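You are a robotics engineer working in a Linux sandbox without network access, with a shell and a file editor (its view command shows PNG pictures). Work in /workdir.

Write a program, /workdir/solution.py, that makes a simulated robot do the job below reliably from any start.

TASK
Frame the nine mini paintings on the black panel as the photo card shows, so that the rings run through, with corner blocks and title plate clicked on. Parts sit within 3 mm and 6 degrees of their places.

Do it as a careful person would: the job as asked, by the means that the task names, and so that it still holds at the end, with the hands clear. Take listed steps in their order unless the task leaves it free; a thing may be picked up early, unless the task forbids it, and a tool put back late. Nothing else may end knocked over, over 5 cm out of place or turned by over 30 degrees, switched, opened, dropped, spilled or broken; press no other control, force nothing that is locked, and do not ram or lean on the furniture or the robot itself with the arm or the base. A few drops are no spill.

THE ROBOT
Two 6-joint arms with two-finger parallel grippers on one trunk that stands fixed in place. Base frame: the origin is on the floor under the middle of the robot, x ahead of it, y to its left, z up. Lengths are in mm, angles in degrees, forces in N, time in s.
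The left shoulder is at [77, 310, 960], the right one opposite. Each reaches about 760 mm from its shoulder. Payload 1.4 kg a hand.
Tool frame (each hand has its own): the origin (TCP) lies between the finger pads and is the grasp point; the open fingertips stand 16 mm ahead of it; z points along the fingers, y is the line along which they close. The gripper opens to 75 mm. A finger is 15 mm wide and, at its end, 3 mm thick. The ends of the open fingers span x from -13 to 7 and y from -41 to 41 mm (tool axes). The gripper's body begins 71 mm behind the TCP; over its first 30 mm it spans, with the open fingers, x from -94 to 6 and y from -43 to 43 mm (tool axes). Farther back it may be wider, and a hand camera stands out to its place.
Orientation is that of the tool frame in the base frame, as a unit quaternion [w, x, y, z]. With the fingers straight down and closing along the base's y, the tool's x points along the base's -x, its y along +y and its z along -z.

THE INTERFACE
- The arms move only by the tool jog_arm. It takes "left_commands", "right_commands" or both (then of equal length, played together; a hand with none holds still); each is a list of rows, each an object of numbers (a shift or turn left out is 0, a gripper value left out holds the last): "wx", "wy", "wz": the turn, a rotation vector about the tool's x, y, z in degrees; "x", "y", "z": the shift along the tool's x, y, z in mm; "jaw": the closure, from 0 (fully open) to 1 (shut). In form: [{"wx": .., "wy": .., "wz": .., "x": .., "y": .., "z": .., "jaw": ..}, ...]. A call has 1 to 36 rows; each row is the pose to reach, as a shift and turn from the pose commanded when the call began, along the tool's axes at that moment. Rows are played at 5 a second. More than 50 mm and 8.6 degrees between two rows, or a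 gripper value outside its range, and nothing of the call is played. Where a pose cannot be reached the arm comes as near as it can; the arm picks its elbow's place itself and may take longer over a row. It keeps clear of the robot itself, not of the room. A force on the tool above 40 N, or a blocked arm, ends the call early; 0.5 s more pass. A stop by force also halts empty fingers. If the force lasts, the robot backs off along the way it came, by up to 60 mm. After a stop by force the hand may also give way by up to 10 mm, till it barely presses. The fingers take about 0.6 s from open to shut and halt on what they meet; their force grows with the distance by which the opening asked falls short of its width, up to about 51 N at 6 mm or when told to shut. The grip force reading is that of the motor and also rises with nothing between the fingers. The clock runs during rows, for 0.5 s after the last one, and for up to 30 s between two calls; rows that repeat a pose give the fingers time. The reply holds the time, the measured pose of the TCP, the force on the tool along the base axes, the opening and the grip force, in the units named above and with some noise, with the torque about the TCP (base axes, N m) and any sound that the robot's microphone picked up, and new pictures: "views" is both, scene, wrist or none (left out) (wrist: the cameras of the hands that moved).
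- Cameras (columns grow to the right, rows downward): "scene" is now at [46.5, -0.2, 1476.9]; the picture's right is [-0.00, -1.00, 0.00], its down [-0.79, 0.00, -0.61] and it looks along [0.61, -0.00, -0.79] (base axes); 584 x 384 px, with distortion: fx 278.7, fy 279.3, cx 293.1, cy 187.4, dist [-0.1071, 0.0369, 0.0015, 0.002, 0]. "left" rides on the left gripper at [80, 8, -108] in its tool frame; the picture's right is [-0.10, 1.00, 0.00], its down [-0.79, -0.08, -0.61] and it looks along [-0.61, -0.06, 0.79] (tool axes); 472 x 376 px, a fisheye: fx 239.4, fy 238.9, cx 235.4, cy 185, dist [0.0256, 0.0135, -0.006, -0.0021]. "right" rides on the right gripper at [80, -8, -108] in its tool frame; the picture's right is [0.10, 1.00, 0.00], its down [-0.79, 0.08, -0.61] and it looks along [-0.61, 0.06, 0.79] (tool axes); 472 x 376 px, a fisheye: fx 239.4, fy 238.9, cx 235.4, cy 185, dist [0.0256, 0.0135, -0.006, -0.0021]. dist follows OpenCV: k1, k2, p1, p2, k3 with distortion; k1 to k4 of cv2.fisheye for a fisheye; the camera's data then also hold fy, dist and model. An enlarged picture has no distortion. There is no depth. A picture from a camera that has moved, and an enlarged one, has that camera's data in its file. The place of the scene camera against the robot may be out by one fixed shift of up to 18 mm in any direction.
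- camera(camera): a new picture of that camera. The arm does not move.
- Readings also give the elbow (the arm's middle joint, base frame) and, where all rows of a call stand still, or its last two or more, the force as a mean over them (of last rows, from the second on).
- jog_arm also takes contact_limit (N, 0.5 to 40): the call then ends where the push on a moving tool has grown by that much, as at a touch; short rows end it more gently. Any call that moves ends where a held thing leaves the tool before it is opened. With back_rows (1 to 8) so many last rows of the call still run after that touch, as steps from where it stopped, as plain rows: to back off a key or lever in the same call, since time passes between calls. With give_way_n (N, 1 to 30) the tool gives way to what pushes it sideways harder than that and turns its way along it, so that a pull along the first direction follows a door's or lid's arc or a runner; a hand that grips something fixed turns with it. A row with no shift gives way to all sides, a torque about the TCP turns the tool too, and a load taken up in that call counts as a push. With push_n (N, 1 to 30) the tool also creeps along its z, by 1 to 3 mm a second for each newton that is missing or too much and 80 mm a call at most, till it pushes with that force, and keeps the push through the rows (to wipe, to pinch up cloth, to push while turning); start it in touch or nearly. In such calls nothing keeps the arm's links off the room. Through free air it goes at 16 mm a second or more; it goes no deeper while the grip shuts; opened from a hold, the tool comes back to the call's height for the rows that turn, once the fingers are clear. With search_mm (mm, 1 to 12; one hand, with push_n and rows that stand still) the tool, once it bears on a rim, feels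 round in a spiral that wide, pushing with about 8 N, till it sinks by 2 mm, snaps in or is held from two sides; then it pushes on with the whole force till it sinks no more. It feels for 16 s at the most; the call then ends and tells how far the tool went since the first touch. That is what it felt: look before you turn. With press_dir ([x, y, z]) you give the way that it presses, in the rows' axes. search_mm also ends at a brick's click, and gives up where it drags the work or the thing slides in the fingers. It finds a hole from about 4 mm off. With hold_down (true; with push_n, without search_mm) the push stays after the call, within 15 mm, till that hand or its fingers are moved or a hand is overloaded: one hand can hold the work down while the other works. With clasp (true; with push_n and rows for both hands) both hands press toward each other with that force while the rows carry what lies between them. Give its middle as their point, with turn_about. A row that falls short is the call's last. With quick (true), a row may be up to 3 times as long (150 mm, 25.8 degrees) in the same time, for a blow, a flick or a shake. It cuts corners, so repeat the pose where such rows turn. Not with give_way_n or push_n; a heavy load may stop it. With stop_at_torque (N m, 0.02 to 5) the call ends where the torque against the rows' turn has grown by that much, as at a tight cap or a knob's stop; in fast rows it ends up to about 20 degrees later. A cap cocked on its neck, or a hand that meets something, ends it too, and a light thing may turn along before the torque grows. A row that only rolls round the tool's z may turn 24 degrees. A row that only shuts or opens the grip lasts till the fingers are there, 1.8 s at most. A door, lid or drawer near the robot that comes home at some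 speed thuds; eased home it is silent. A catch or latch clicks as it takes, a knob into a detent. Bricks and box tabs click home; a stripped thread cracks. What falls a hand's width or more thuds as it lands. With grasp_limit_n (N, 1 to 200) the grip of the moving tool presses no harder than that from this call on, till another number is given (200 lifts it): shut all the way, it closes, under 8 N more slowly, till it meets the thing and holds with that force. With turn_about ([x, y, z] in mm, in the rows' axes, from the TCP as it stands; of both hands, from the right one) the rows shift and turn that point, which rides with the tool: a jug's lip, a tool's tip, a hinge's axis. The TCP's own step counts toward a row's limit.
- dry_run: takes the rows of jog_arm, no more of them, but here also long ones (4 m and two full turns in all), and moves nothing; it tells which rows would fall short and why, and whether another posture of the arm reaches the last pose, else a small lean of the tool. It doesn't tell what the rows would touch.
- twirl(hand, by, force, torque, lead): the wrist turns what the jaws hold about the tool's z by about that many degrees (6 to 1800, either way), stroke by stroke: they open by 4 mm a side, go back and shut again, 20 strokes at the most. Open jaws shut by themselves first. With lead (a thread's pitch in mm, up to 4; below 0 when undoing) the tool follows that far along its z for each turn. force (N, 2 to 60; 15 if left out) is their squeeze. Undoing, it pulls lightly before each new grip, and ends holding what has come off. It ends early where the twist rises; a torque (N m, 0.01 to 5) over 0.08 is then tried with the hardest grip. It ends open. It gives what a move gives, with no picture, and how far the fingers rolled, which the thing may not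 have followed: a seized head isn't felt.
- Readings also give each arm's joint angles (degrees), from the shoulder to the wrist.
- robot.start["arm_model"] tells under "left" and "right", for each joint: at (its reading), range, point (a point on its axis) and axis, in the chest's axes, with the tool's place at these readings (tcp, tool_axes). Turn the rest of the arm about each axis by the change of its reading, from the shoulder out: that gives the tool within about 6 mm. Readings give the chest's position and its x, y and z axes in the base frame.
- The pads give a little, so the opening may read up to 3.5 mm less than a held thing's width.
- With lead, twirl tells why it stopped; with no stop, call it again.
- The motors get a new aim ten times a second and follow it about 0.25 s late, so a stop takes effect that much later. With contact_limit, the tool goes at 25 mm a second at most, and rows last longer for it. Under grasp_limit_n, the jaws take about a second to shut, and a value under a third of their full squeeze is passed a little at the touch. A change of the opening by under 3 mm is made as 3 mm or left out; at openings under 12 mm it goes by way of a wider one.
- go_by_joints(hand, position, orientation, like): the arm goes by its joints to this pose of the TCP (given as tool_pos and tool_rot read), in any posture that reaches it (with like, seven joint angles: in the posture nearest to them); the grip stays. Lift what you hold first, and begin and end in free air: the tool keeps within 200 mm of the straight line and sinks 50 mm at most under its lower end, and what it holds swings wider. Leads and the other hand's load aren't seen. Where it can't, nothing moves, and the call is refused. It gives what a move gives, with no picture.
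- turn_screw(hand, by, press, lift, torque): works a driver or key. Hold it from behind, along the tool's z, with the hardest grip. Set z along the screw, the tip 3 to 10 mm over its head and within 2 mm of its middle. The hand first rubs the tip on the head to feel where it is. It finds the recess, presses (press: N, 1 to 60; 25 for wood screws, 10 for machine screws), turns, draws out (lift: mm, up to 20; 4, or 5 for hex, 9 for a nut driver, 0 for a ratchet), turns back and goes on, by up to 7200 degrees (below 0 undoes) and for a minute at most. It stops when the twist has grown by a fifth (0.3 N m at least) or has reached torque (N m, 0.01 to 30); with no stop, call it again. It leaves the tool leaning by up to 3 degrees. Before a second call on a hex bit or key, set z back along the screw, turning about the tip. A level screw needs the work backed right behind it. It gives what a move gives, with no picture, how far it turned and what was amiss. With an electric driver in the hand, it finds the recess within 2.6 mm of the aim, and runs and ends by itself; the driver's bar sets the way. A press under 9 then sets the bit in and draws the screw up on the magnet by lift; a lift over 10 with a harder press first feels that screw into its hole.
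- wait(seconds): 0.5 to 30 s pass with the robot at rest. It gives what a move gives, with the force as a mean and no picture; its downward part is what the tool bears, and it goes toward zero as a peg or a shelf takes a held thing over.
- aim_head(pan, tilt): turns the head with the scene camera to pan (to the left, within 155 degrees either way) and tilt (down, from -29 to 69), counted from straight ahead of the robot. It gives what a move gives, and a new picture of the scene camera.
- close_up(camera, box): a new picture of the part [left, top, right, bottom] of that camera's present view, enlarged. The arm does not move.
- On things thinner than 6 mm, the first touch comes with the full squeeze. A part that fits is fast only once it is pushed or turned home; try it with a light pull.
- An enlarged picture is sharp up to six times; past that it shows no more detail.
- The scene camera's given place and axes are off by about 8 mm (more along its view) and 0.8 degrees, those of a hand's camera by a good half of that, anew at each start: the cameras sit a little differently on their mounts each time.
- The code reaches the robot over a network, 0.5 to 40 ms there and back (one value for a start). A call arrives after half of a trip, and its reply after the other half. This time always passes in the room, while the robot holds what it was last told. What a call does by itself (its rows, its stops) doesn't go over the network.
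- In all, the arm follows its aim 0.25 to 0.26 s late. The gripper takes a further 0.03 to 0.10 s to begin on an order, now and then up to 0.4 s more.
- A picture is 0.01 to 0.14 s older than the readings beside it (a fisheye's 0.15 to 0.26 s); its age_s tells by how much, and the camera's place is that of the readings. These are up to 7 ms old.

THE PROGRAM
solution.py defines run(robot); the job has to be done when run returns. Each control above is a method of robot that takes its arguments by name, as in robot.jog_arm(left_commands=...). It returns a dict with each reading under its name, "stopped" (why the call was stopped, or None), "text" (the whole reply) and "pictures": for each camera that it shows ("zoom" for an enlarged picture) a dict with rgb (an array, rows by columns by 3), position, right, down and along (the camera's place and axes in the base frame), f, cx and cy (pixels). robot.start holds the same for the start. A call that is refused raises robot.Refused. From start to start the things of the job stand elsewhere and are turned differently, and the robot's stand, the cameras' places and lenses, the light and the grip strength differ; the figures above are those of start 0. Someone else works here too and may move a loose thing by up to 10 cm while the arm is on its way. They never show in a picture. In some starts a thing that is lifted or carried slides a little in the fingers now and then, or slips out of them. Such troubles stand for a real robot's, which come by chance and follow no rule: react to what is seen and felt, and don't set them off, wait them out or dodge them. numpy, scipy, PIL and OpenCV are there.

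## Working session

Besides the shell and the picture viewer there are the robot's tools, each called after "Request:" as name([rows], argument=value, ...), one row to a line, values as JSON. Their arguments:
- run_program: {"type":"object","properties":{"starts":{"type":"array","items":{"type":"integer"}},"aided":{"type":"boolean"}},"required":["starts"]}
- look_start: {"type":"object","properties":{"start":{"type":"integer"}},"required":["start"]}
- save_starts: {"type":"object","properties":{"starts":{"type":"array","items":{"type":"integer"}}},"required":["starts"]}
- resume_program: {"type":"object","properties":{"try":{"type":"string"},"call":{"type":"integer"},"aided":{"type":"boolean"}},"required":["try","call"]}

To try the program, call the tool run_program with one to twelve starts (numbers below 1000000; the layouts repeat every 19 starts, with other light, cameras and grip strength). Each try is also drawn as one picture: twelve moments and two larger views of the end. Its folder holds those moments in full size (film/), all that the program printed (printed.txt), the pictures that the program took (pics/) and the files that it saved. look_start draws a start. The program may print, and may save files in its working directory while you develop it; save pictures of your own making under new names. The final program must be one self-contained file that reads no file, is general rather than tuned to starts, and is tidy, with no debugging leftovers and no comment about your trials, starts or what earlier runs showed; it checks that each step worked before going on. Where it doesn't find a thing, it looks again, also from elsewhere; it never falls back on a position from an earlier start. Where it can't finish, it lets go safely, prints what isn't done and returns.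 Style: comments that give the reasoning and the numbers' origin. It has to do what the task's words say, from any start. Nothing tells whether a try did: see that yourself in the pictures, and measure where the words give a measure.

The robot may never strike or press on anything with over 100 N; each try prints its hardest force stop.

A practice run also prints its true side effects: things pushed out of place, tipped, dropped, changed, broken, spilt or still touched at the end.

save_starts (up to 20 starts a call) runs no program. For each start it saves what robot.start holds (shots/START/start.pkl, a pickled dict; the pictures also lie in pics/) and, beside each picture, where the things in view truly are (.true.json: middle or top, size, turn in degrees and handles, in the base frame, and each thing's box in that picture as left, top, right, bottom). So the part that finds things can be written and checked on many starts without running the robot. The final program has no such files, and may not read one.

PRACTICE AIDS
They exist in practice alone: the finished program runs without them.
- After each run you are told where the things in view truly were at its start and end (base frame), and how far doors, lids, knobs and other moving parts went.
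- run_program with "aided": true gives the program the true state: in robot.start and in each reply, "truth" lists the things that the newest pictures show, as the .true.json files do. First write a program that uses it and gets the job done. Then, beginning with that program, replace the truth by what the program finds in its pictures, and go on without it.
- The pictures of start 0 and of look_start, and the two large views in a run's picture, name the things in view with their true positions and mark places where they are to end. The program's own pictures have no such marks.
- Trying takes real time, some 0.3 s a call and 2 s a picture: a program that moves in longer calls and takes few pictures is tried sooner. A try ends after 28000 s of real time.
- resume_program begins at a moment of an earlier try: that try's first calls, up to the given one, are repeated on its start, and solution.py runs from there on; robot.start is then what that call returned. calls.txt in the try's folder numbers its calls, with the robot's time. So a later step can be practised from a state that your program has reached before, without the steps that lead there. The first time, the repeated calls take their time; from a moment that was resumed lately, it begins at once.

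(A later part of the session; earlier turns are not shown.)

```bash
cd /workdir && cat src/60_hands.py
```

```text
# ----------------------------------------------------------------------------
# The work of one hand. It looks before and after each step.
# ----------------------------------------------------------------------------

CRUISE = 64.0   # over the table: 17 mm above the tallest thing, and no hard fall for a part that slips
# The shut fingers with their tips at the origin, in all the ways in which they can press on it.
PRESSES = np.array([turn(z=yaw) @ turn(y=180 - lean) @ turn(x=tilt) @ shift(1, 0, -FINGER_TIP)
                    for yaw in range(0, 360, 15) for lean in range(-25, 26, 5) for tilt in (-12, 0, 12)])


class Trouble(Exception):
    """A step has not worked. The table is looked over and the work is planned anew."""


def upright(position, yaw=0.0):
    """The tool with its fingers down and its camera facing along `yaw`."""
    return shift(*position) @ turn(z=yaw) @ turn(y=180)


def fit_load(view, shape, hold, others, loyalty):
    """A held part's fit. The fingers hold its sides; along them it may have slid or swung.

    The farther it is to have gone, the better it has to fit, and by `loyalty` at the least.
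    """
    pivot = np.array([0, 0, FINGER_TIP - 6])
    moves = np.array(list(itertools.product(np.arange(-9, 9.1, 0.75), [0], np.arange(-6, 6.1, 0.75))))

    def doubt(move, swing):
        return 0.004 * ((move ** 2).sum(axis=-1) + (swing / 1.5) ** 2)

    def merit(fit):
        motion = fit.pose @ inverse(hold)
        return fit.support - doubt(transform(motion, pivot) - pivot, rotation_vector(motion)[1])

    kept = refine(shape, hold, view, [0.003] * 6, others, (3,), pivot)
    fits = [refine(shape, hold, view, [1.5, 0.4, 1.5, 0.3, 1.5, 0.3], others, (6, 3, 3), pivot)]
    for swing in range(-8, 9, 4) if kept.support < 0.8 or not loyalty else ():
        frame = turn_about((0, swing, 0), pivot) @ hold
        scores = moved_scores(view, shape, frame, moves, others, 2) - doubt(moves, swing)
        for _ in range(1 if swing else 3):
            move = moves[scores.argmax()]
            scores[np.linalg.norm(moves - move, axis=1) < 2] = -1
            fits.append(refine(shape, shift(*move) @ frame, view, [2.5, 0.4, 2.5, 0.3, 2.5, 0.3], others, (5, 3, 3), pivot, hold))
    best = max(fits, key=merit)
    return best if merit(best) > kept.support + loyalty else kept


class Hand:
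    # How far a thing may be from where it was last seen: three shifts, three turns.
    PANEL_DOUBT = np.array([0.7, 0.7, 0.05, 0.02, 0.02, 0.2])
    PART_DOUBT = np.array([3.0, 3.0, 0.5, 0.3, 0.3, 3.0])
    LEANING_DOUBT = np.array([3.0, 3.0, 2.5, 4.0, 4.0, 3.0])
    MOST_PRESSES = 4

    def __init__(self, robot, name):
        self.arm, self.side = Arm(robot, name), 1 if name == 'left' else -1
        self.bench, self.parked, self.ready = None, False, False

    # Getting about.

    def travel(self, tool, opening=None):
        arm, self.parked = self.arm, False
        points = arm.points(max(arm.opening, opening or 0))
        arm.settle()
        rows = arm.route(tool, points, self.bench.level + CRUISE if self.bench else 0)
        if self.bench:
            card, frame = self.bench.stand
            for retreat in (60, 120, 200):
                swept = transform(inverse(frame) @ shift(*arm.errors[10:13]) @ np.array(rows), points)
                gaps = card.distance(swept.reshape(-1, 3), 60.0).reshape(len(rows), -1).min(axis=1)
                if gaps.min() > min(25, gaps[0] - 3, gaps[-1] - 3):
                    break
                rows = arm.route(tool, points, self.bench.level + CRUISE, retreat)
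        self.check(arm.jog(rows, opening))

    def move(self, tool, **options):
        self.check(self.arm.move(tool, **options))

    def check(self, went_through):
        if not went_through:
            raise Trouble(self.arm.reply['stopped'])

    def park(self):
        """Beside the trunk, where the hand hides nothing from the head and is out of the other's way."""
        if not self.parked:
            self.travel(upright(self.arm.base + (70, 260 * self.side, 0), 75 * self.side))
            self.parked = True

    def above(self, tool, gap, opening=None):
        """The pose raised till the hand and its load are `gap` above all that is near them."""
        points = np.vstack([self.arm.points(opening), self.arm.points(0)])
        lack = gap - self.bench.terrain().gap(transform(tool, points), round(gap * 0.8))
        return shift(z=max(lack, 0)) @ tool

    def lower(self, tool, limit=8):
        """Goes down gently. Tells by how much it falls short. Friction can feign a touch, so it tries again."""
        for _ in range(3):
            before = self.arm.tool()
            arrived = self.arm.move(tool, step=5, contact_limit=limit)
            short = self.arm.tool()[2, 3] - tool[2, 3]
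            if arrived or short < 2 or apart(before, self.arm.tool())[0] < 1:
                break
        return short

    # Looking.

    def locate(self, view, shape, guesses, others):
        """Where a thing is, of which `guesses` hold likely poses and their doubts; None if it is not there.

        What differs from the expected is shared out between the thing's pose and the
        arm's errors, so that the hand is then right against the thing.
        """
        tool = self.arm.tool()
        tcp, lever, best = tool[:3, 3], np.eye(6), (0.0,)
        for wide in (False, True):
            for frame, doubt in guesses:
                lever[:3, 3:] = np.radians(np.cross(np.eye(3), tcp - frame[:3, 3])).T
                own = lever @ np.diag(doubt ** 2) @ lever.T
                spread = np.sqrt(self.arm.spread() ** 2 + np.diag(own))
                starts = [frame]
                if wide:
                    distance = length(frame[:3, 3] - view.camera[:3, 3])
                    angle = min(math.degrees(3 * spread[:3].max() / distance) + spread[3:5].max(), 12)
                    starts = slide_guesses(shape, frame, view, others, angle, rolls=np.array([-1.3, 0, 1.3]) * spread[5],
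                                           scales=1 + np.array([-1.5, 0, 1.5]) * spread[2] / distance)
                for start in starts:
                    fit = refine(shape, start, view, 3 * spread, others, pivot=tcp, prior=frame)
                    seen = frame @ inverse(fit.pose) @ tool
                    # A fit is the less likely the farther it strays, and the freer it was to do so.
                    score = fit.support - 0.004 * ((twist_between(tool, seen) / spread) ** 2).sum() - 0.01 * doubt[3]
                    best = max(best, (score, frame, seen, fit.covariance, own), key=lambda item: item[0])
            if best[0] > 0.68:
                break
        if best[0] < 0.42:
            return None
        _, frame, seen, covariance, own = best
        twist = -own @ self.arm.learn(seen, covariance + own)
        return shift(*twist[:3]) @ turn_about(twist[3:], tcp) @ frame

    def picture_of(self, points, border=12):
        return self.arm.close_up(transform(inverse(self.arm.tool()), points), border)

    def find_part(self, part):
        """Finds a loose part. Tells whether it is the way round that the plan took it to be."""
        bench = self.bench
        view = self.arm.view(self.picture_of(transform(part.pose, part.shape.corners), 30))
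        ground, guesses = bench.terrain(part), []
        for frame in [ground.rest(part.kind, part.pose, margin) for margin in (0, -3, 3)]:
            if all(max(apart(frame, other)) > 0.5 for other, _ in guesses):
                flat = min(abs(frame[2, 2] - lying[2, 2]) for lying in part.kind.lyings) < 1e-4
                guesses.append((frame, self.PART_DOUBT if flat else self.LEANING_DOUBT))
        if np.ptp(ground.at(transform(part.pose, part.kind.skin), 3)) > 0.5:
            guesses.append((part.pose, self.LEANING_DOUBT))
        found = self.locate(view, part.shape, guesses, bench.things(part))
        if found is None:
            bench.misses.append((part.kind, part.middle()))
            part.unseen = False
            raise Trouble(f'the {part} is not where it was')
        part.pose = found
        return bench.identify(view, part)

    def find_panel(self, picture, *left_out):
        bench = self.bench
        others = [(part.shape, part.pose) for part in bench.loose() + list(left_out)] + bench.fixtures()[1:]
        found = self.locate(self.arm.view(picture, load=True), bench.assembly(*left_out),
                            [(bench.panel, self.PANEL_DOUBT)], others)
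        if found is None:
            raise Trouble('the panel is not where it was')
        bench.move_panel(found)

    def find_load(self, picture, known=True):
        """How the part sits in the fingers.

        Once that is known, only a clearly better fit changes it: the edges of the
        things behind the part would otherwise draw it away bit by bit.
        """
        arm, part = self.arm, self.arm.load
        others = [(shape, inverse(arm.tool()) @ frame) for shape, frame in self.bench.things()]
        fit = fit_load(View(picture, arm.mount, arm.screens()), part.shape, arm.hold, others, 0.08 * known)
        if fit.support < 0.3:
            raise Trouble(f'the {part} is not seen in the fingers')
        arm.hold = fit.pose

    def get_bearings(self):
        """Finds the camera's place on the hand, and the arm's errors from two views of the panel."""
        arm, middle = self.arm, self.bench.panel[:3, 3]
        fits = []
        for yaw in (20, 45, 0):  # facing outward, the black fingers are seen against something light
            self.travel(upright((370, arm.base[1] + 30 * self.side, self.bench.level + 160), yaw * self.side), FULL_OPENING)
            fits.append(arm.find_fingers())
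            if fits[-1].support > 0.8:
                break
        arm.mount = inverse(max(fits, key=lambda fit: fit.support).pose) @ arm.mount
        for bearing, height in ((55, 135), (5, 100)):
            yaw = heading(middle - arm.base) - self.side * (bearing - 35)
            place = middle + rotation((0, 0, yaw)) @ (-150, 0, height)
            place -= unit((place - arm.base) * (1, 1, 0)) * max(0, length((place - arm.base)[:2]) - 440)
            self.travel(upright(place, heading(middle - place)))
            self.find_panel(self.picture_of(transform(self.bench.panel, PANEL.solids[0].corners), 25))
        self.ready = True

    def survey(self, target):
        """The table round a target from 380 mm away, in the upper half of the picture, where the fingers are not."""
        arm, bench = self.arm, self.bench
        tools = np.array([shift(*target) @ turn(z=heading(target - arm.base) + yaw) @ turn(y=180 - lean)
                          @ shift(40, 0, -275) for yaw in (-30, 0, 30) for lean in range(0, 41, 10)])
        self.travel(tools[strain(arm, tools).argmin()], FULL_OPENING)
        picture = stitched([arm.close_up(transform(arm.mount, rectangle(80, 80, 100, (x, -45))), 0) for x in (-38, 38)])
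        known = [solid.moved(shift(*-target) @ frame, solid.weight) for shape, frame in bench.things()
                 if shape is not bench.stand[0] for solid in shape.solids]
        self.locate(arm.view(picture), Shape(*known), [(shift(*target), self.PANEL_DOUBT)], ())
        return Survey(arm.view(picture), bench.bare_places())

    # Taking and letting go.

    def approach(self, place, opening, look):
        """Brings the fingers down to the pose that place() gives, unless a look on the way says no."""
        self.travel(self.above(place(), 18, opening), opening)
        if not look():
            return False
        for _ in range(4):
            self.move(self.above(place(), 5, opening), step=12)
            if not look():
                return False
            miss = twist_between(self.arm.tool(), place())
            if length(miss[:2]) < 2 and length(miss[3:]) < 2:
                break
        if length(miss[:2]) > 5 or length(miss[3:]) > 6:
            raise Trouble('the hand does not get to its place')
        for _ in range(3):  # the joints' friction leaves the hand up to 4 mm too high or too low
            short = self.lower(place())
            if abs(short) < 1.5:
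                break
        if short > 3.5:
            self.arm.move(shift(z=25) @ self.arm.tool(), step=8)
            raise Trouble('the fingers came down on something')
        return True

    def shut(self, width, squeeze):
        """The pads give, so the opening may read up to 3.5 mm under the width."""
        self.arm.grip(0, 3, grasp_limit_n=squeeze)
        if not -4 < self.arm.opening - width < 2.5:
            self.release()
            raise Trouble('the fingers did not close on the part')

    def look_for_holes(self, rail, tool):
        """A rail on its side shows which side its holes are on only to a camera that faces it."""
        tools = np.array([shift(z=45) @ turn_about((0, 0, yaw), tool[:3, 3]) @ tool for yaw in (-90, -70, -50, 50, 70, 90)])
        self.travel(self.above(tools[(strain(self.arm, tools) + (0, 1, 3, 3, 1, 0)).argmin()], 30, 60), 60)
        return self.find_part(rail)

    def pick(self, part, grasp):
        """Takes a part up. Tells whether it did: one that is not the way round it seemed needs a new plan."""
        arm, ground = self.arm, self.bench.terrain(part)
        spare = next((spare for spare in (24, 18, 13, 9) if clear_of(ground, part.pose @ grasp.frame, grasp.width + spare, 3)), 7)
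        opening = min(grasp.width + spare, FULL_OPENING)

        def place():
            tool = part.pose @ grasp.frame
            return shift(z=np.clip(1 - ground.gap(transform(tool, hand_points(round(opening))[0])), 0, 3)) @ tool

        if part.kind is RAIL and abs(part.pose[2, 2]) < 0.7 and not self.look_for_holes(part, place()):
            return False
        if not self.approach(place, opening, lambda: self.find_part(part)):
            return False
        self.shut(grasp.width, part.kind.squeeze)
        # The closing fingers square the part to themselves and centre it.
        hold = inverse(arm.tool()) @ part.pose
        hold = turn_about(turn_onto(hold[:3, :3] @ grasp.frame[:3, 1], Y_AXIS), Z_AXIS * FINGER_TIP) @ hold
        arm.load, arm.hold = part, shift(y=-transform(hold, grasp.frame[:3, 3])[1]) @ hold
        part.grip, part.clicked, part.looks = (arm, grasp), False, 0
        self.move(self.above(arm.tool(), 18), step=12)
        self.find_load(arm.close_up(transform(arm.hold, part.shape.corners), 20), known=False)
        return True

    def check_load(self):
        """Strikes a part that has slipped out of the fingers off the list, to be looked for anew."""
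        part = self.arm.load
        if part and self.arm.grip(None) is not None and self.arm.opening < part.grip[1].width - 6:
            self.bench.parts.remove(part)
            self.arm.load = None

    def release(self, away=Z_AXIS):
        """Opens by 3.5 mm a side, which is clear of the neighbours, and draws the fingers off."""
        arm = self.arm
        if arm.load:
            arm.load.pose, arm.load.grip, arm.load = arm.tool() @ arm.hold, None, None
        arm.grip(min(arm.opening + 7, FULL_OPENING), 3)
        arm.move(shift(*22 * away) @ arm.tool(), step=8)

    def set_down(self, goal, rest):
        arm, part = self.arm, self.arm.load
        self.travel(self.above(goal @ inverse(arm.hold), 12))
        with contextlib.suppress(Trouble):  # the touch tells enough where the picture does not
            self.find_load(arm.close_up(transform(arm.hold, part.shape.corners), 20))
        if self.lower(shift(z=-3) @ goal @ inverse(arm.hold)) > 9:
            raise Trouble(f'something lies where the {part} was to go')
        self.release(-arm.tool()[:3, 2] if apart(goal, rest)[1] > 1 else Z_AXIS)
        part.pose = rest

    # Seating.

    def picture_of_seat(self, kind, seat, frame):
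        """A picture of a part at `frame`, with 35 mm of the panel round its seat."""
        around = rectangle(kind.size[0] + 70, kind.size[1] + 70, 0)
        return self.picture_of(np.vstack([transform(seat, around), transform(frame, kind.shape.corners)]))

    def look_at_seat(self, goal):
        """Where the held part's holes are against its seat, from one picture of both."""
        arm, kind = self.arm, self.arm.load.kind
        picture = self.picture_of_seat(kind, self.bench.panel @ goal, arm.tool() @ arm.hold)
        self.find_load(picture)
        self.find_panel(picture)
        return transform(inverse(self.bench.panel @ goal) @ arm.tool() @ arm.hold, ENTRIES[kind])

    def aim(self, goal, offset):
        """The tool pose that puts the held part at this offset from its seat."""
        return self.bench.panel @ goal @ shift(*offset) @ inverse(self.arm.hold)

    def line_up(self, goal, offset):
        """Brings the held part 3 mm over its pegs, whose chamfers take up about 1.5 mm of error."""
        kind = self.arm.load.kind
        for _ in range(5):
            self.move(self.aim(goal, offset + (kind.entry + 3) * Z_AXIS), step=12)
            miss = self.look_at_seat(goal) - ENTRIES[kind] - offset
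            error = np.linalg.norm(miss[:, :2], axis=1).max()
            if error < 1.1 and np.ptp(miss[:, 2]) < 1.5:
                break
        if error > 3.5:
            raise Trouble(f'the {self.arm.load} cannot be brought over its seat')

    def next_offset(self, goal, misses):
        """Where to try next, after the part has stood on its pegs at these offsets.

        There its height is known. If it was seen at another, it is likely to be off along
        the line of sight, which is also the way in which one picture is least sure.
        """
        eye = (inverse(self.bench.panel @ goal) @ self.arm.tool() @ self.arm.mount)[:3, 3]
        likely = eye / length(eye) * np.clip(np.mean(misses, axis=0)[2] - self.arm.load.kind.entry, -3, 3)
        steps = np.array(list(itertools.product(np.arange(-5, 5.1, 0.5), np.arange(-5, 5.1, 0.5), [0])))
        tried = np.linalg.norm((likely + steps[:, None] - misses)[..., :2], axis=2).min(axis=1) < 1.8
        costs = np.linalg.norm(steps, axis=1) + 0.7 * np.abs(steps @ unit(np.cross(Z_AXIS, eye))) + 100 * tried
        return likely + steps[costs.argmin()]

    def seat(self, seat, goal):
        arm, part, kind = self.arm, self.arm.load, self.arm.load.kind
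        # A corner block has only half a millimetre between the rails' ends: it comes in from outside.
        outward = 4 * np.sign(goal[:3, 3]) @ goal[:3, :3] * (kind is CORNER)
        snaps, offset, misses, drop = arm.snaps, np.zeros(3), [], -1.0
        self.travel(self.above(self.aim(goal, outward), 18))
        self.look_at_seat(goal)
        if kind is CORNER:
            self.move(self.aim(goal, outward + (kind.entry + 5) * Z_AXIS), step=8)
            self.look_at_seat(goal)
            # The fingertips come down on the rails first, and the block falls the rest of the way.
            drop = max(0.0, -self.bench.terrain().gap(transform(self.aim(goal, offset), hand_points(34)[0])))
            if drop > kind.entry - 4:
                raise Trouble(f'the {part} is held too deep to get onto its peg')
        while True:
            self.line_up(goal, offset)
            self.lower(self.aim(goal, offset + drop * Z_AXIS))
            holes = self.look_at_seat(goal) - ENTRIES[kind]
            # A gentle descent ends about 2 mm short. The limit is halfway from there to the pegs' tops.
            if arm.snaps > snaps or holes[:, 2].max() - offset[2] < (drop + 2.5 + kind.entry) / 2:
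                break
            misses.append(holes.mean(axis=0))
            offset = self.next_offset(goal, misses)
            self.move(shift(z=12) @ arm.tool(), step=4)
            if len(misses) == 5:
                raise Trouble(f'the {part} does not go onto its seat')
        self.release()
        part.seat, part.pose, part.clicked = seat, self.bench.panel @ goal, arm.snaps > snaps
        self.confirm(part)

    def confirm(self, part):
        """Makes sure of a seated part under the hand. One that does not sit right counts as loose again."""
        part.looks += 1
        if self.sits(part) and part.kind.clicks and not part.clicked:
            self.press(part)
            # What gives no click stands on the tips of its pegs, which hardly shows from above.
            if not part.clicked and part.presses < self.MOST_PRESSES:
                print(f'No click from the {part}: it is seated anew.')
                part.seat, part.pose = None, shift(z=part.kind.entry) @ part.pose
                self.arm.note_failure()
        part.home = part.seat is not None

    def sits(self, part):
        """Whether a part is down on its seat, and the right way round."""
        bench, kind = self.bench, part.kind
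        picture = self.picture_of_seat(kind, part.pose, part.pose)
        self.find_panel(picture, part)
        seat, view = part.pose, self.arm.view(picture)
        fits = [refine(kind.shape, shift(z=height) @ seat, view, [1.5, 1.5, 5, 2, 2, 2], bench.things(part), (5, 3, 3), prior=seat)
                for height in (0, kind.entry / 2, kind.entry)]
        fit = max(fits, key=lambda fit: fit.support + 0.05 * (fit is fits[0]))
        if fit.support < 0.35:
            bench.parts.remove(part)
            raise Trouble(f'the {part} is not on its seat')
        holes = transform(inverse(seat) @ fit.pose, ENTRIES[kind]) - ENTRIES[kind]
        # A press would tip over a part that is not on its pegs, so before one the fit has to be good.
        doubtful = kind.clicks and not part.clicked and fit.support < 0.48
        # The limit is halfway up the pegs, from the 1 mm that a click takes.
        if doubtful or holes[:, 2].max() > (1 + kind.entry) / 2 or np.abs(holes[:, :2]).max() > 3:
            part.seat, part.pose = None, fit.pose
        elif not bench.identify(view, part):
            part.seat = None
        return part.seat is not None

    def press(self, part):
        """Presses a part home with the shut fingertips till it clicks.

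        The wrist gives way by some 5 degrees for each N m, so the tips are set as
        nearly under it as the arm's reach allows.
        """
        arm, snaps = self.arm, self.arm.snaps

        def tools(height):
            return shift(*transform(part.pose, 2 * part.kind.middle) + height * Z_AXIS) @ PRESSES

        posture, tips = Posture(arm.base, tools(0)), tools(0)[:, :3] @ (0, 0, FINGER_TIP, 1)
        levers = (np.linalg.norm((tips - posture.wrist)[:, :2], axis=1)
                  + np.abs(np.linalg.norm((tips - arm.base)[:, :2], axis=1) - SHOULDER_OFFSET - posture.radius))
        costs = strain(arm, tools(0)) + levers / 30 + angles_to(tools(0), arm.tool()) / 120
        best = (costs + 100 * ~clear_of(self.bench.terrain(), tools(5), 0, 3)).argmin()
        self.travel(tools(16)[best], 0)
        self.find_panel(self.picture_of_seat(part.kind, part.pose, part.pose))
        self.move(tools(7)[best], step=5)
        arm.push_down(30 if part.presses else 26, 8)  # push fits are said to take up to about 25 N
        part.clicked, part.presses = arm.snaps > snaps, part.presses + 1
        arm.move(shift(z=28) @ arm.tool(), step=7)

    # Moving things along the table.

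    def nudge(self, part, grasp, rest, stroke, press):
        arm = self.arm
        if self.approach(lambda: part.pose @ grasp.frame, 0, lambda: self.find_part(part)):
            start = shift(z=-press) @ arm.command
            went = arm.jog(arm.line(arm.command, start, 5) + arm.line(start, shift(*stroke) @ start, 6))
            arm.jog(arm.line(arm.command, shift(z=30) @ arm.reading, 8))
            part.pose = rest
            self.check(went)

    def slide_panel(self, station, frame, grasp):
        """Draws the panel along by the pad at `frame`."""
        arm, bench = self.arm, self.bench

        def look():
            self.find_panel(self.picture_of(transform(bench.panel @ frame, rectangle(150, 150, 0))))
            return True

        self.approach(lambda: bench.panel @ frame @ grasp.frame, grasp.width + 12, look)
        self.shut(grasp.width, 40)
        hold = inverse(arm.tool()) @ bench.panel
        end = arm.as_read(station @ inverse(hold))
        try:
            # The panel takes about 9 N, under which the soft wrist trails by 45 mm and 10
            # degrees. So the command is moved on by what is missing, and up or down so as not to press.
            for target in arm.line(arm.reading, end, 15) + [end] * 4:
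                missing = twist_between(arm.reading, target)
                missing[2] = np.clip(arm.force[2] / 4, -3, 3)
                if length(missing[:2]) > 3:
                    self.check(arm.jog(arm.line(arm.command, nudged(arm.command, missing), 6)))
                if apart(arm.command, arm.reading)[0] > 90:
                    raise Trouble('the panel does not slide')
        finally:
            arm.jog(arm.line(arm.command, arm.reading, 10))
            moved = arm.tool() @ hold
            bench.move_panel(shift(*moved[:2, 3], bench.panel[2, 3]) @ turn(z=heading(moved[:3, 0])))
            self.release()
```

```bash
cd /workdir && cat src/50_plan.py
```

```text
# ----------------------------------------------------------------------------
# Planning: which hand takes a part how, and where it has to be set down on
# the way. Costs are in rough units of risk; a fresh grip costs REGRIP.
# ----------------------------------------------------------------------------

REGRIP = 4.0
HOVER = 40.0            # a hand has to reach this far above each grip, too
LEANS = np.arange(-40, 56, 5)
CORNER_DROP = 4.0       # a corner block is let go this high, as the fingertips come down on the rails


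class Grasp:
    """A tool pose in a thing's frame. A lean above zero lowers the camera."""

    def __init__(self, frame, width, lean, cost=0.0, fit_to_seat=True):
        self.frame, self.width, self.lean, self.cost, self.fit_to_seat = frame, width, lean, cost, fit_to_seat


def pinch(height, depth, floor, lean):
    """The tool with its tips `depth` past a point on the z axis, but no lower than `floor`."""
    sin, cos = abs(math.sin(math.radians(lean))), math.cos(math.radians(lean))
    half = (FINGER_FRONT - FINGER[-1][1]) / 2
    if cos > 0.3:
        depth = min(depth, (height - floor - half * sin) / cos)
    return shift(z=height) @ turn(y=180 - lean) @ shift(half - FINGER_FRONT, 0, depth - FINGER_TIP)


def all_grasps():
    """Grips across the middle for exact work, and off the middle for things at the end of the reach."""
    grasps = {kind: [] for kind in KINDS}
    for lean in LEANS:
        for yaw, (offset, floor, cost) in itertools.product((0, 90, 180, 270), ((0, 4, 0), (0, 9, 2), (-16, 4, 2))):
            frame = turn(z=yaw) @ shift(offset) @ pinch(9.5, 7, floor, lean)
            grasps[PAINTING].append(Grasp(frame, 50, lean, cost, offset == 0))
        for yaw, offset in itertools.product((0, 180), (0, -26, 26)):
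            frame = turn(z=yaw) @ shift(offset) @ pinch(7.5, 5, 2.5, lean)
            grasps[PLATE].append(Grasp(frame, 22, lean, abs(offset) / 12, offset == 0))
        # 25 mm off the middle of a rail, its near end comes into the camera's view.
        for yaw, offset in itertools.product((0, 180), (-80, -55, -25, 15, 55, 80)):
            frame = turn(z=yaw) @ shift(offset) @ pinch(19, 6, 10, lean)
            cost = abs(offset + 25) / 50 + (offset / 60) ** 2
            grasps[RAIL].append(Grasp(frame, 20, lean, cost))
            if abs(lean) <= 30 and lean % 10 == 0:  # for a rail on its side, or upside down
                along = turn(z=yaw) @ shift(offset)
                sideways = shift(z=13) @ turn(x=-90) @ along @ pinch(6, 4, 0.5, lean)
                grasps[RAIL] += [Grasp(sideways, 26, lean, cost, False),
                                 Grasp(turn(x=180) @ along @ pinch(-4, 5, -10, lean), 20, lean, cost, False)]
    for lean, yaw in itertools.product(range(-175, 181, 5), (0, 90, 180, 270)):
        if lean % 10 == 0 or abs(lean) < 60:
            grasps[CORNER].append(Grasp(turn(z=yaw) @ pinch(30.75, 9, 0, lean), 34, lean, 0, False))
        if -15 <= lean <= 35:  # the camera sees the stem, and the tips stay high enough over the rails
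            grasps[CORNER].append(Grasp(turn(z=yaw) @ pinch(30.75, 9, 22.5, lean), 34, lean, 0.1))
        if 30 <= lean < 60:
            grasps[CORNER].append(Grasp(turn(z=yaw) @ shift(-10) @ pinch(30.75, 9, 0, lean), 34, lean, 1.5, False))
    return grasps


GRASPS = all_grasps()


@functools.lru_cache(maxsize=None)
def hand_points(opening):
    """The fingers' ends, whose place is well known, and the rest of the hand."""
    points = gripper_points(opening)
    return points[points[:, 2] > -30], points[points[:, 2] <= -30]


def clear_of(terrain, tools, opening, margin):
    """Whether the hand can come down to these poses. Its body needs more room than its tips."""
    tips, body = (transform(tools, points) for points in hand_points(round(opening)))
    return (terrain.gap(tips, margin) > 0) & (terrain.gap(body, 3 + 3 * margin) > 4 * margin)


def crowding(terrain, tools, width):
    """Nothing where 8 mm are free beside each finger, too much where there are not even 3."""
    return np.where(clear_of(terrain, tools, width + 6, 1), 1.2 * ~clear_of(terrain, tools, width + 16, 3), np.inf)


def angles_to(tools, other):
    return np.degrees(np.arccos(np.clip(((tools[..., :3, :3] * other[:3, :3]).sum(axis=(-1, -2)) - 1) / 2, -1, 1)))


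def strain(arm, tools):
    """The cost of these poses for an arm: near its limits it cannot correct its aim."""
    read = shift(*-arm.errors[10:13]) @ tools
    room = np.minimum(Posture(arm.base, read).room, Posture(arm.base, shift(z=HOVER) @ read).room + 2)
    lean = np.degrees(np.arccos(np.clip(-tools[..., 2, 2], -1, 1)))
    costs = np.where(room < 3, np.inf, np.maximum(14 - room, 0) ** 2 / 40 + (lean / 30) ** 2)
    for failure in arm.failures:  # what has failed is not the first choice again
        near = np.linalg.norm(tools[..., :2, 3] - failure[:2, 3], axis=-1) < 25
        costs = costs + near * (0.7 + 1.5 * (angles_to(tools, failure) < 15))
    return costs


def grasp_costs(arms, terrain, frame, grasps):
    """The cost of each grasp on a thing at this pose, one row for each arm."""
    tools = frame @ np.array([grasp.frame for grasp in grasps])
    costs = np.array([strain(arm, tools) for arm in arms])
    widths = np.array([grasp.width for grasp in grasps])
    for width in set(widths):
        some = np.flatnonzero((widths == width) & (costs < np.inf).any(axis=0))
        costs[:, some] += crowding(terrain, tools[some], width)
    return costs


class Step:
    """One pick and put, or one nudge. The goal is given in the panel's frame if it is a seat."""

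    def __init__(self, cost, part, arm=None, grasp=None, goal=None, seat=None, rest=None, push=None):
        self.cost, self.part, self.arm, self.grasp = cost, part, arm, grasp
        self.goal, self.seat, self.rest, self.push = goal, seat, rest, push


class Spots:
    """Level places with room around them, and the ways to set one part down there."""

    def __init__(self, arms, bench, part, kept_free):
        kind, self.arms, self.grasps = part.kind, arms, GRASPS[part.kind]
        self.terrain, taken = bench.terrain(part), Terrain(bench.things(part) + kept_free, bench.level)
        places = table_grid(0, 35).reshape(-1, 3)
        places = places[bench.within(places, 45) & (places[:, 0] < 640)]
        self.held, self.rest, risks = [], [], []
        for (held, rest), yaw in itertools.product(kind.drops, range(0, 360, 30)):
            room = 0 if np.allclose(held, rest) else 2.5  # for the finger under a part that is to tip over
            held, rest = (self.grounded(kind, turn(z=yaw) @ frame) for frame in (held, rest))
            points = places[:, None] + transform(held, kind.skin[::3])
            level = taken.at(points, -6).min(axis=1)
            fine = ((taken.at(points, 9).max(axis=1) < level + 0.5) & (level < bench.level + BOARD_THICKNESS + 0.5)
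                    & bench.within(points, 12).all(axis=1))
            for (x, y, _), z in zip(places[fine], level[fine]):
                self.held.append(shift(x, y, z + room) @ held)
                self.rest.append(shift(x, y, z) @ rest)
                # Tipping over is less sure than setting down, and by the edge a slip ends on the floor.
                risks.append(REGRIP * (2 if room else 1) + max(110 - bench.from_edge(self.rest[-1][:3, 3]), 0) / 30)
        self.risks = np.float32(risks)
        self.put, self.take = (self.rough_costs(frames) for frames in (self.held, self.rest))
        self.checked = set()

    @staticmethod
    def grounded(kind, frame):
        frame = frame @ shift(*-kind.middle)
        return shift(z=-transform(frame, kind.skin)[:, 2].min()) @ frame

    def rough_costs(self, frames):
        """Costs by place, arm and grasp, with only the table top in the way."""
        grips = np.array([grasp.frame for grasp in self.grasps])
        bodies = np.array([transform(grasp.frame, hand_points(grasp.width + 6)[1]) for grasp in self.grasps])
        costs = np.full((len(frames), len(self.arms), len(grips)), np.inf, np.float32)
        for tilt, indices in itertools.groupby(range(len(frames)), lambda index: tuple(frames[index][2, :3].round(3))):
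            some, able = np.array(list(indices)), np.flatnonzero((bodies @ tilt).min(axis=1) > -20)
            for chunk in np.array_split(some, 1 + len(some) // 400):
                tools = np.array([frames[index] for index in chunk])[:, None] @ grips[able]
                for row, arm in enumerate(self.arms):
                    costs[chunk[:, None], row, able] = strain(arm, tools)
        return costs

    def check(self, index):
        """Puts the true costs of a place in for its rough ones. Tells whether that was done before."""
        if index in self.checked:
            return True
        self.checked.add(index)
        self.put[index], self.take[index] = (grasp_costs(self.arms, self.terrain, frames[index], self.grasps)
                                             for frames in (self.held, self.rest))
        return False

    def route(self, first, last, stops):
        """The cheapest way with this many stops: its cost, and its first arm, grasp and place.

        `first` and `last` hold the costs of taking the part and of seating it, by arm and
        grasp. Without `last` the way ends at its last stop.
        """
        own = np.array([grasp.cost for grasp in self.grasps], np.float32)
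        while self.held:
            ahead, choices = last, []
            for _ in range(stops):
                takes = self.take + own + (0 if ahead is None else np.float32(ahead))
                takes = takes.reshape(len(takes), -1)
                onward = self.put + (takes.min(axis=1) + self.risks)[:, None, None]
                ahead = onward.min(axis=0)
                choices.append((onward.argmin(axis=0), takes.argmin(axis=1)))
            total = first + ahead
            grip, places = total.argmin(), []
            if total.min() == np.inf:
                break
            for place_for, grip_for in reversed(choices):
                places.append(place_for.flat[grip])
                grip = grip_for[places[-1]]
            if all([self.check(place) for place in places]):
                return (total.min(), *np.unravel_index(total.argmin(), total.shape), places[0])
        return np.inf, 0, 0, None


class Nudge:
    """A stroke of the shut fingers that moves a part along the table. With a pivot it swings the part."""

    PRESS = 10.0    # sent this much too low, the leaning hand presses with about 3 N

    def __init__(self, tools, way, press, pivot, cost):
        self.tools, self.way, self.press, self.pivot, self.cost = np.array(tools), way, press, pivot, cost
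        self.lever = None if pivot is None else np.cross(self.tools[0, :3] @ (0, 0, FINGER_TIP, 1) - pivot, way)[2]
        self.longest = 120 if pivot is None else int(min(120, 0.8 * abs(self.lever)))

    def motion(self, distance):
        if self.pivot is None:
            return shift(*self.way * distance)
        return turn_about((0, 0, math.degrees(distance / self.lever)), self.pivot)


def nudges(part, bearing, terrain):
    """The strokes for fingers that lean along this bearing.

    Rolled a quarter turn, the camera is clear of the table at any lean, and the hand
    reaches 60 mm farther than it can grip. It draws a part by pressing on its far top
    edge, which also keeps it from toppling, or a flat one by pressing on its top. A long
    part is swung by drawing or pushing one of its ends.
    """
    ahead, aside, _ = rotation((0, 0, bearing)).T
    points, middle = transform(part.pose, part.kind.skin), part.middle()
    across = (points - middle) @ aside
    lengthy = part.kind in (RAIL, PLATE) and np.ptp(across) > 0.8 * part.kind.size[0]
    for share in (0, -0.42, 0.42, -0.25, 0.25) if lengthy else [0]:
        line = share * np.ptp(across)
        under = points[np.abs(across - line) < 8]
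        under = under + np.outer(line - (under - middle) @ aside, aside)
        near = under[(under @ ahead).argmin()]
        pivot = points[(across * share).argmin()] if share else None
        hooks, tops, pokes = [], [], []
        for lean, roll in itertools.product(range(20, 66, 5), (-90, 90)):
            axes = turn(z=bearing) @ turn(y=180 - lean)

            def placed(point, thickness, back):
                return shift(*point) @ axes @ shift(-thickness, 0, back - FINGER_TIP) @ turn(z=roll)

            # A finger is 2.9 mm thick at its tip and tapers by 9 degrees, so 4.2 mm at 8 mm behind it.
            if lean >= 40:
                hooks.append(placed(under[(under @ (axes @ turn(y=-9))[:3, 0]).argmin()], 4.2, 8))
                tops.append(placed((*(near + 14 * ahead)[:2], under[:, 2].max()), 2.9, 0))
            pokes.append(placed((*(near - 10 * ahead)[:2], terrain.at(near) + 2.5), 2.9, 0))
        if abs(share) != 0.25:
            yield Nudge(hooks, -ahead, Nudge.PRESS, pivot, 0)
        if part.kind is PAINTING:
            yield Nudge(tops, -ahead, Nudge.PRESS, pivot, 2)
        if part.kind is not CORNER:
            yield Nudge(pokes, ahead, 0, pivot, 1)


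class Planner:
    """The next step for the bench as it stands."""

    def __init__(self, bench, arms, sweep=None):
        self.bench, self.arms, self.kept_free = bench, arms, [(sweep, np.eye(4))] if sweep else []
        self.seatings = {}
        # Seats are judged with the frame finished, so that the order of the work blocks none.
        beside = [(part.shape, part.pose) for part in bench.lying() if not bench.on_panel(part)]
        seated = [(kind.shape, bench.panel @ seat) for kind in KINDS for seat in kind.seats]
        self.finished = Terrain(bench.fixtures() + beside + seated, bench.level)

    def takings(self, part):
        """The costs of taking a part, by arm and grasp. One that is held has only the grip that it has."""
        grasps = GRASPS[part.kind]
        if part.grip:
            return np.array([[0 if (arm, grasp) == part.grip else np.inf for grasp in grasps] for arm in self.arms])
        return grasp_costs(self.arms, self.bench.terrain(part), part.pose, grasps) + [grasp.cost for grasp in grasps]

    def seating(self, kind, seat):
        """The ways in which a part fits this seat: (costs by arm and grasp, seat, pose)."""
        if (kind, seat) not in self.seatings:
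            grasps, lift = GRASPS[kind], shift(z=CORNER_DROP if kind is CORNER else 0)
            # The lower the camera, the flatter it sees the seat.
            extra = [(grasp.lean / (20 if grasp.lean > 0 else 35)) ** 2 if grasp.fit_to_seat and -25 <= grasp.lean <= 35
                     else np.inf for grasp in grasps]
            frames = [kind.seats[seat] @ turn(z=yaw) for yaw in range(0, 360, kind.same)]
            self.seatings[kind, seat] = [
                (grasp_costs(self.arms, self.finished, lift @ self.bench.panel @ frame, grasps) + extra, seat, frame)
                for frame in frames]
        return self.seatings[kind, seat]

    def endings(self, part, seats):
        return [way for seat in seats for way in self.seating(part.kind, seat)]

    def direct(self, part, seats):
        """The best way to bring a part to one of these seats with one grip."""
        first, best = self.takings(part), Step(np.inf, part)
        for last, seat, frame in self.endings(part, seats):
            total = first + last
            if total.min() < best.cost:
                arm, grasp = np.unravel_index(total.argmin(), total.shape)
                best = Step(total.min(), part, self.arms[arm], GRASPS[part.kind][grasp], frame, seat)
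        return best

    def staged(self, part, seats=()):
        """The first step of the best way by places on the table: to one of these seats, or only aside."""
        first, best, aside = self.takings(part), Step(np.inf, part), not seats
        last = None if aside else np.min([costs for costs, _, _ in self.endings(part, seats)], axis=0)
        if first.min() < np.inf and (aside or last.min() < np.inf):
            spots = Spots(self.arms, self.bench, part, self.kept_free)
            for stops in (1,) if aside else (1, 2, 3):
                if first.min() + stops * REGRIP < best.cost:
                    cost, arm, grasp, place = spots.route(first, last, stops)
                    if cost < best.cost:
                        best = Step(cost, part, self.arms[arm], GRASPS[part.kind][grasp],
                                    spots.held[place], rest=spots.rest[place])
        return best

    def awkwardness(self, part, terrain, frame):
        """The cost of the best grip on a part at this pose. Where there is none, it grows with the reach that lacks."""
        grasps = GRASPS[part.kind]
        costs = grasp_costs(self.arms, terrain, frame, grasps) + [grasp.cost for grasp in grasps]
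        tools = frame @ np.array([grasp.frame for grasp in grasps])
        room = max(Posture(arm.base, tools[tools[:, 2, 2] < -0.75]).room.max() for arm in self.arms)
        return min(costs.min(), 15 + max(3 - room, 0) / 2)

    def nudged(self, part):
        """The best way to move a part along the table to where it can be gripped, or nearer to that."""
        terrain, points = self.bench.terrain(part), transform(part.pose, part.kind.skin)
        best, now = Step(np.inf, part), self.awkwardness(part, terrain, part.pose)
        ground = terrain.at(points).max() + 1
        for nudge in (nudge for bearing in range(-120, 121, 15) for nudge in nudges(part, bearing, terrain)):
            costs = np.array([strain(arm, nudge.tools) for arm in self.arms])
            for distance in range(0, nudge.longest + 1, 10):
                tools, motion = shift(*nudge.way * distance) @ nudge.tools, nudge.motion(distance)
                able = clear_of(terrain, tools, 0, 1) & np.isfinite([strain(arm, tools) for arm in self.arms])
                costs, moved = np.where(able, costs, np.inf), transform(motion, points)
                if (costs.min() >= best.cost or terrain.at(moved, min(distance // 10, 3)).max() > ground
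                        or self.bench.from_edge(moved).min() < 20):
                    break
                then = self.awkwardness(part, terrain, motion @ part.pose)
                cost = costs.min() + nudge.cost + then + distance / 60
                if then < now - 1 and cost < best.cost:
                    arm, index = np.unravel_index(costs.argmin(), costs.shape)
                    best = Step(cost, part, self.arms[arm], Grasp(inverse(part.pose) @ nudge.tools[index], 0, 0),
                                rest=motion @ part.pose, push=(nudge.way * distance, nudge.press))
        return best

    def next_step(self, parts, seats_for, aside=False, limit=np.inf):
        """The cheapest pick and put for one of these parts, or None. The easy ones go first and make room."""
        for step in sorted((self.direct(part, seats_for(part)) for part in parts), key=lambda step: step.cost):
            seats = seats_for(step.part)
            if step.cost > REGRIP + 1 and (seats or aside):
                step = min(step, self.staged(step.part, () if aside else seats), key=lambda step: step.cost)
            if step.cost < limit:
                return step
        return None

    def next_nudge(self, parts):
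        step = min(map(self.nudged, parts), key=lambda step: step.cost, default=None)
        return step if step and step.cost < np.inf else None
```

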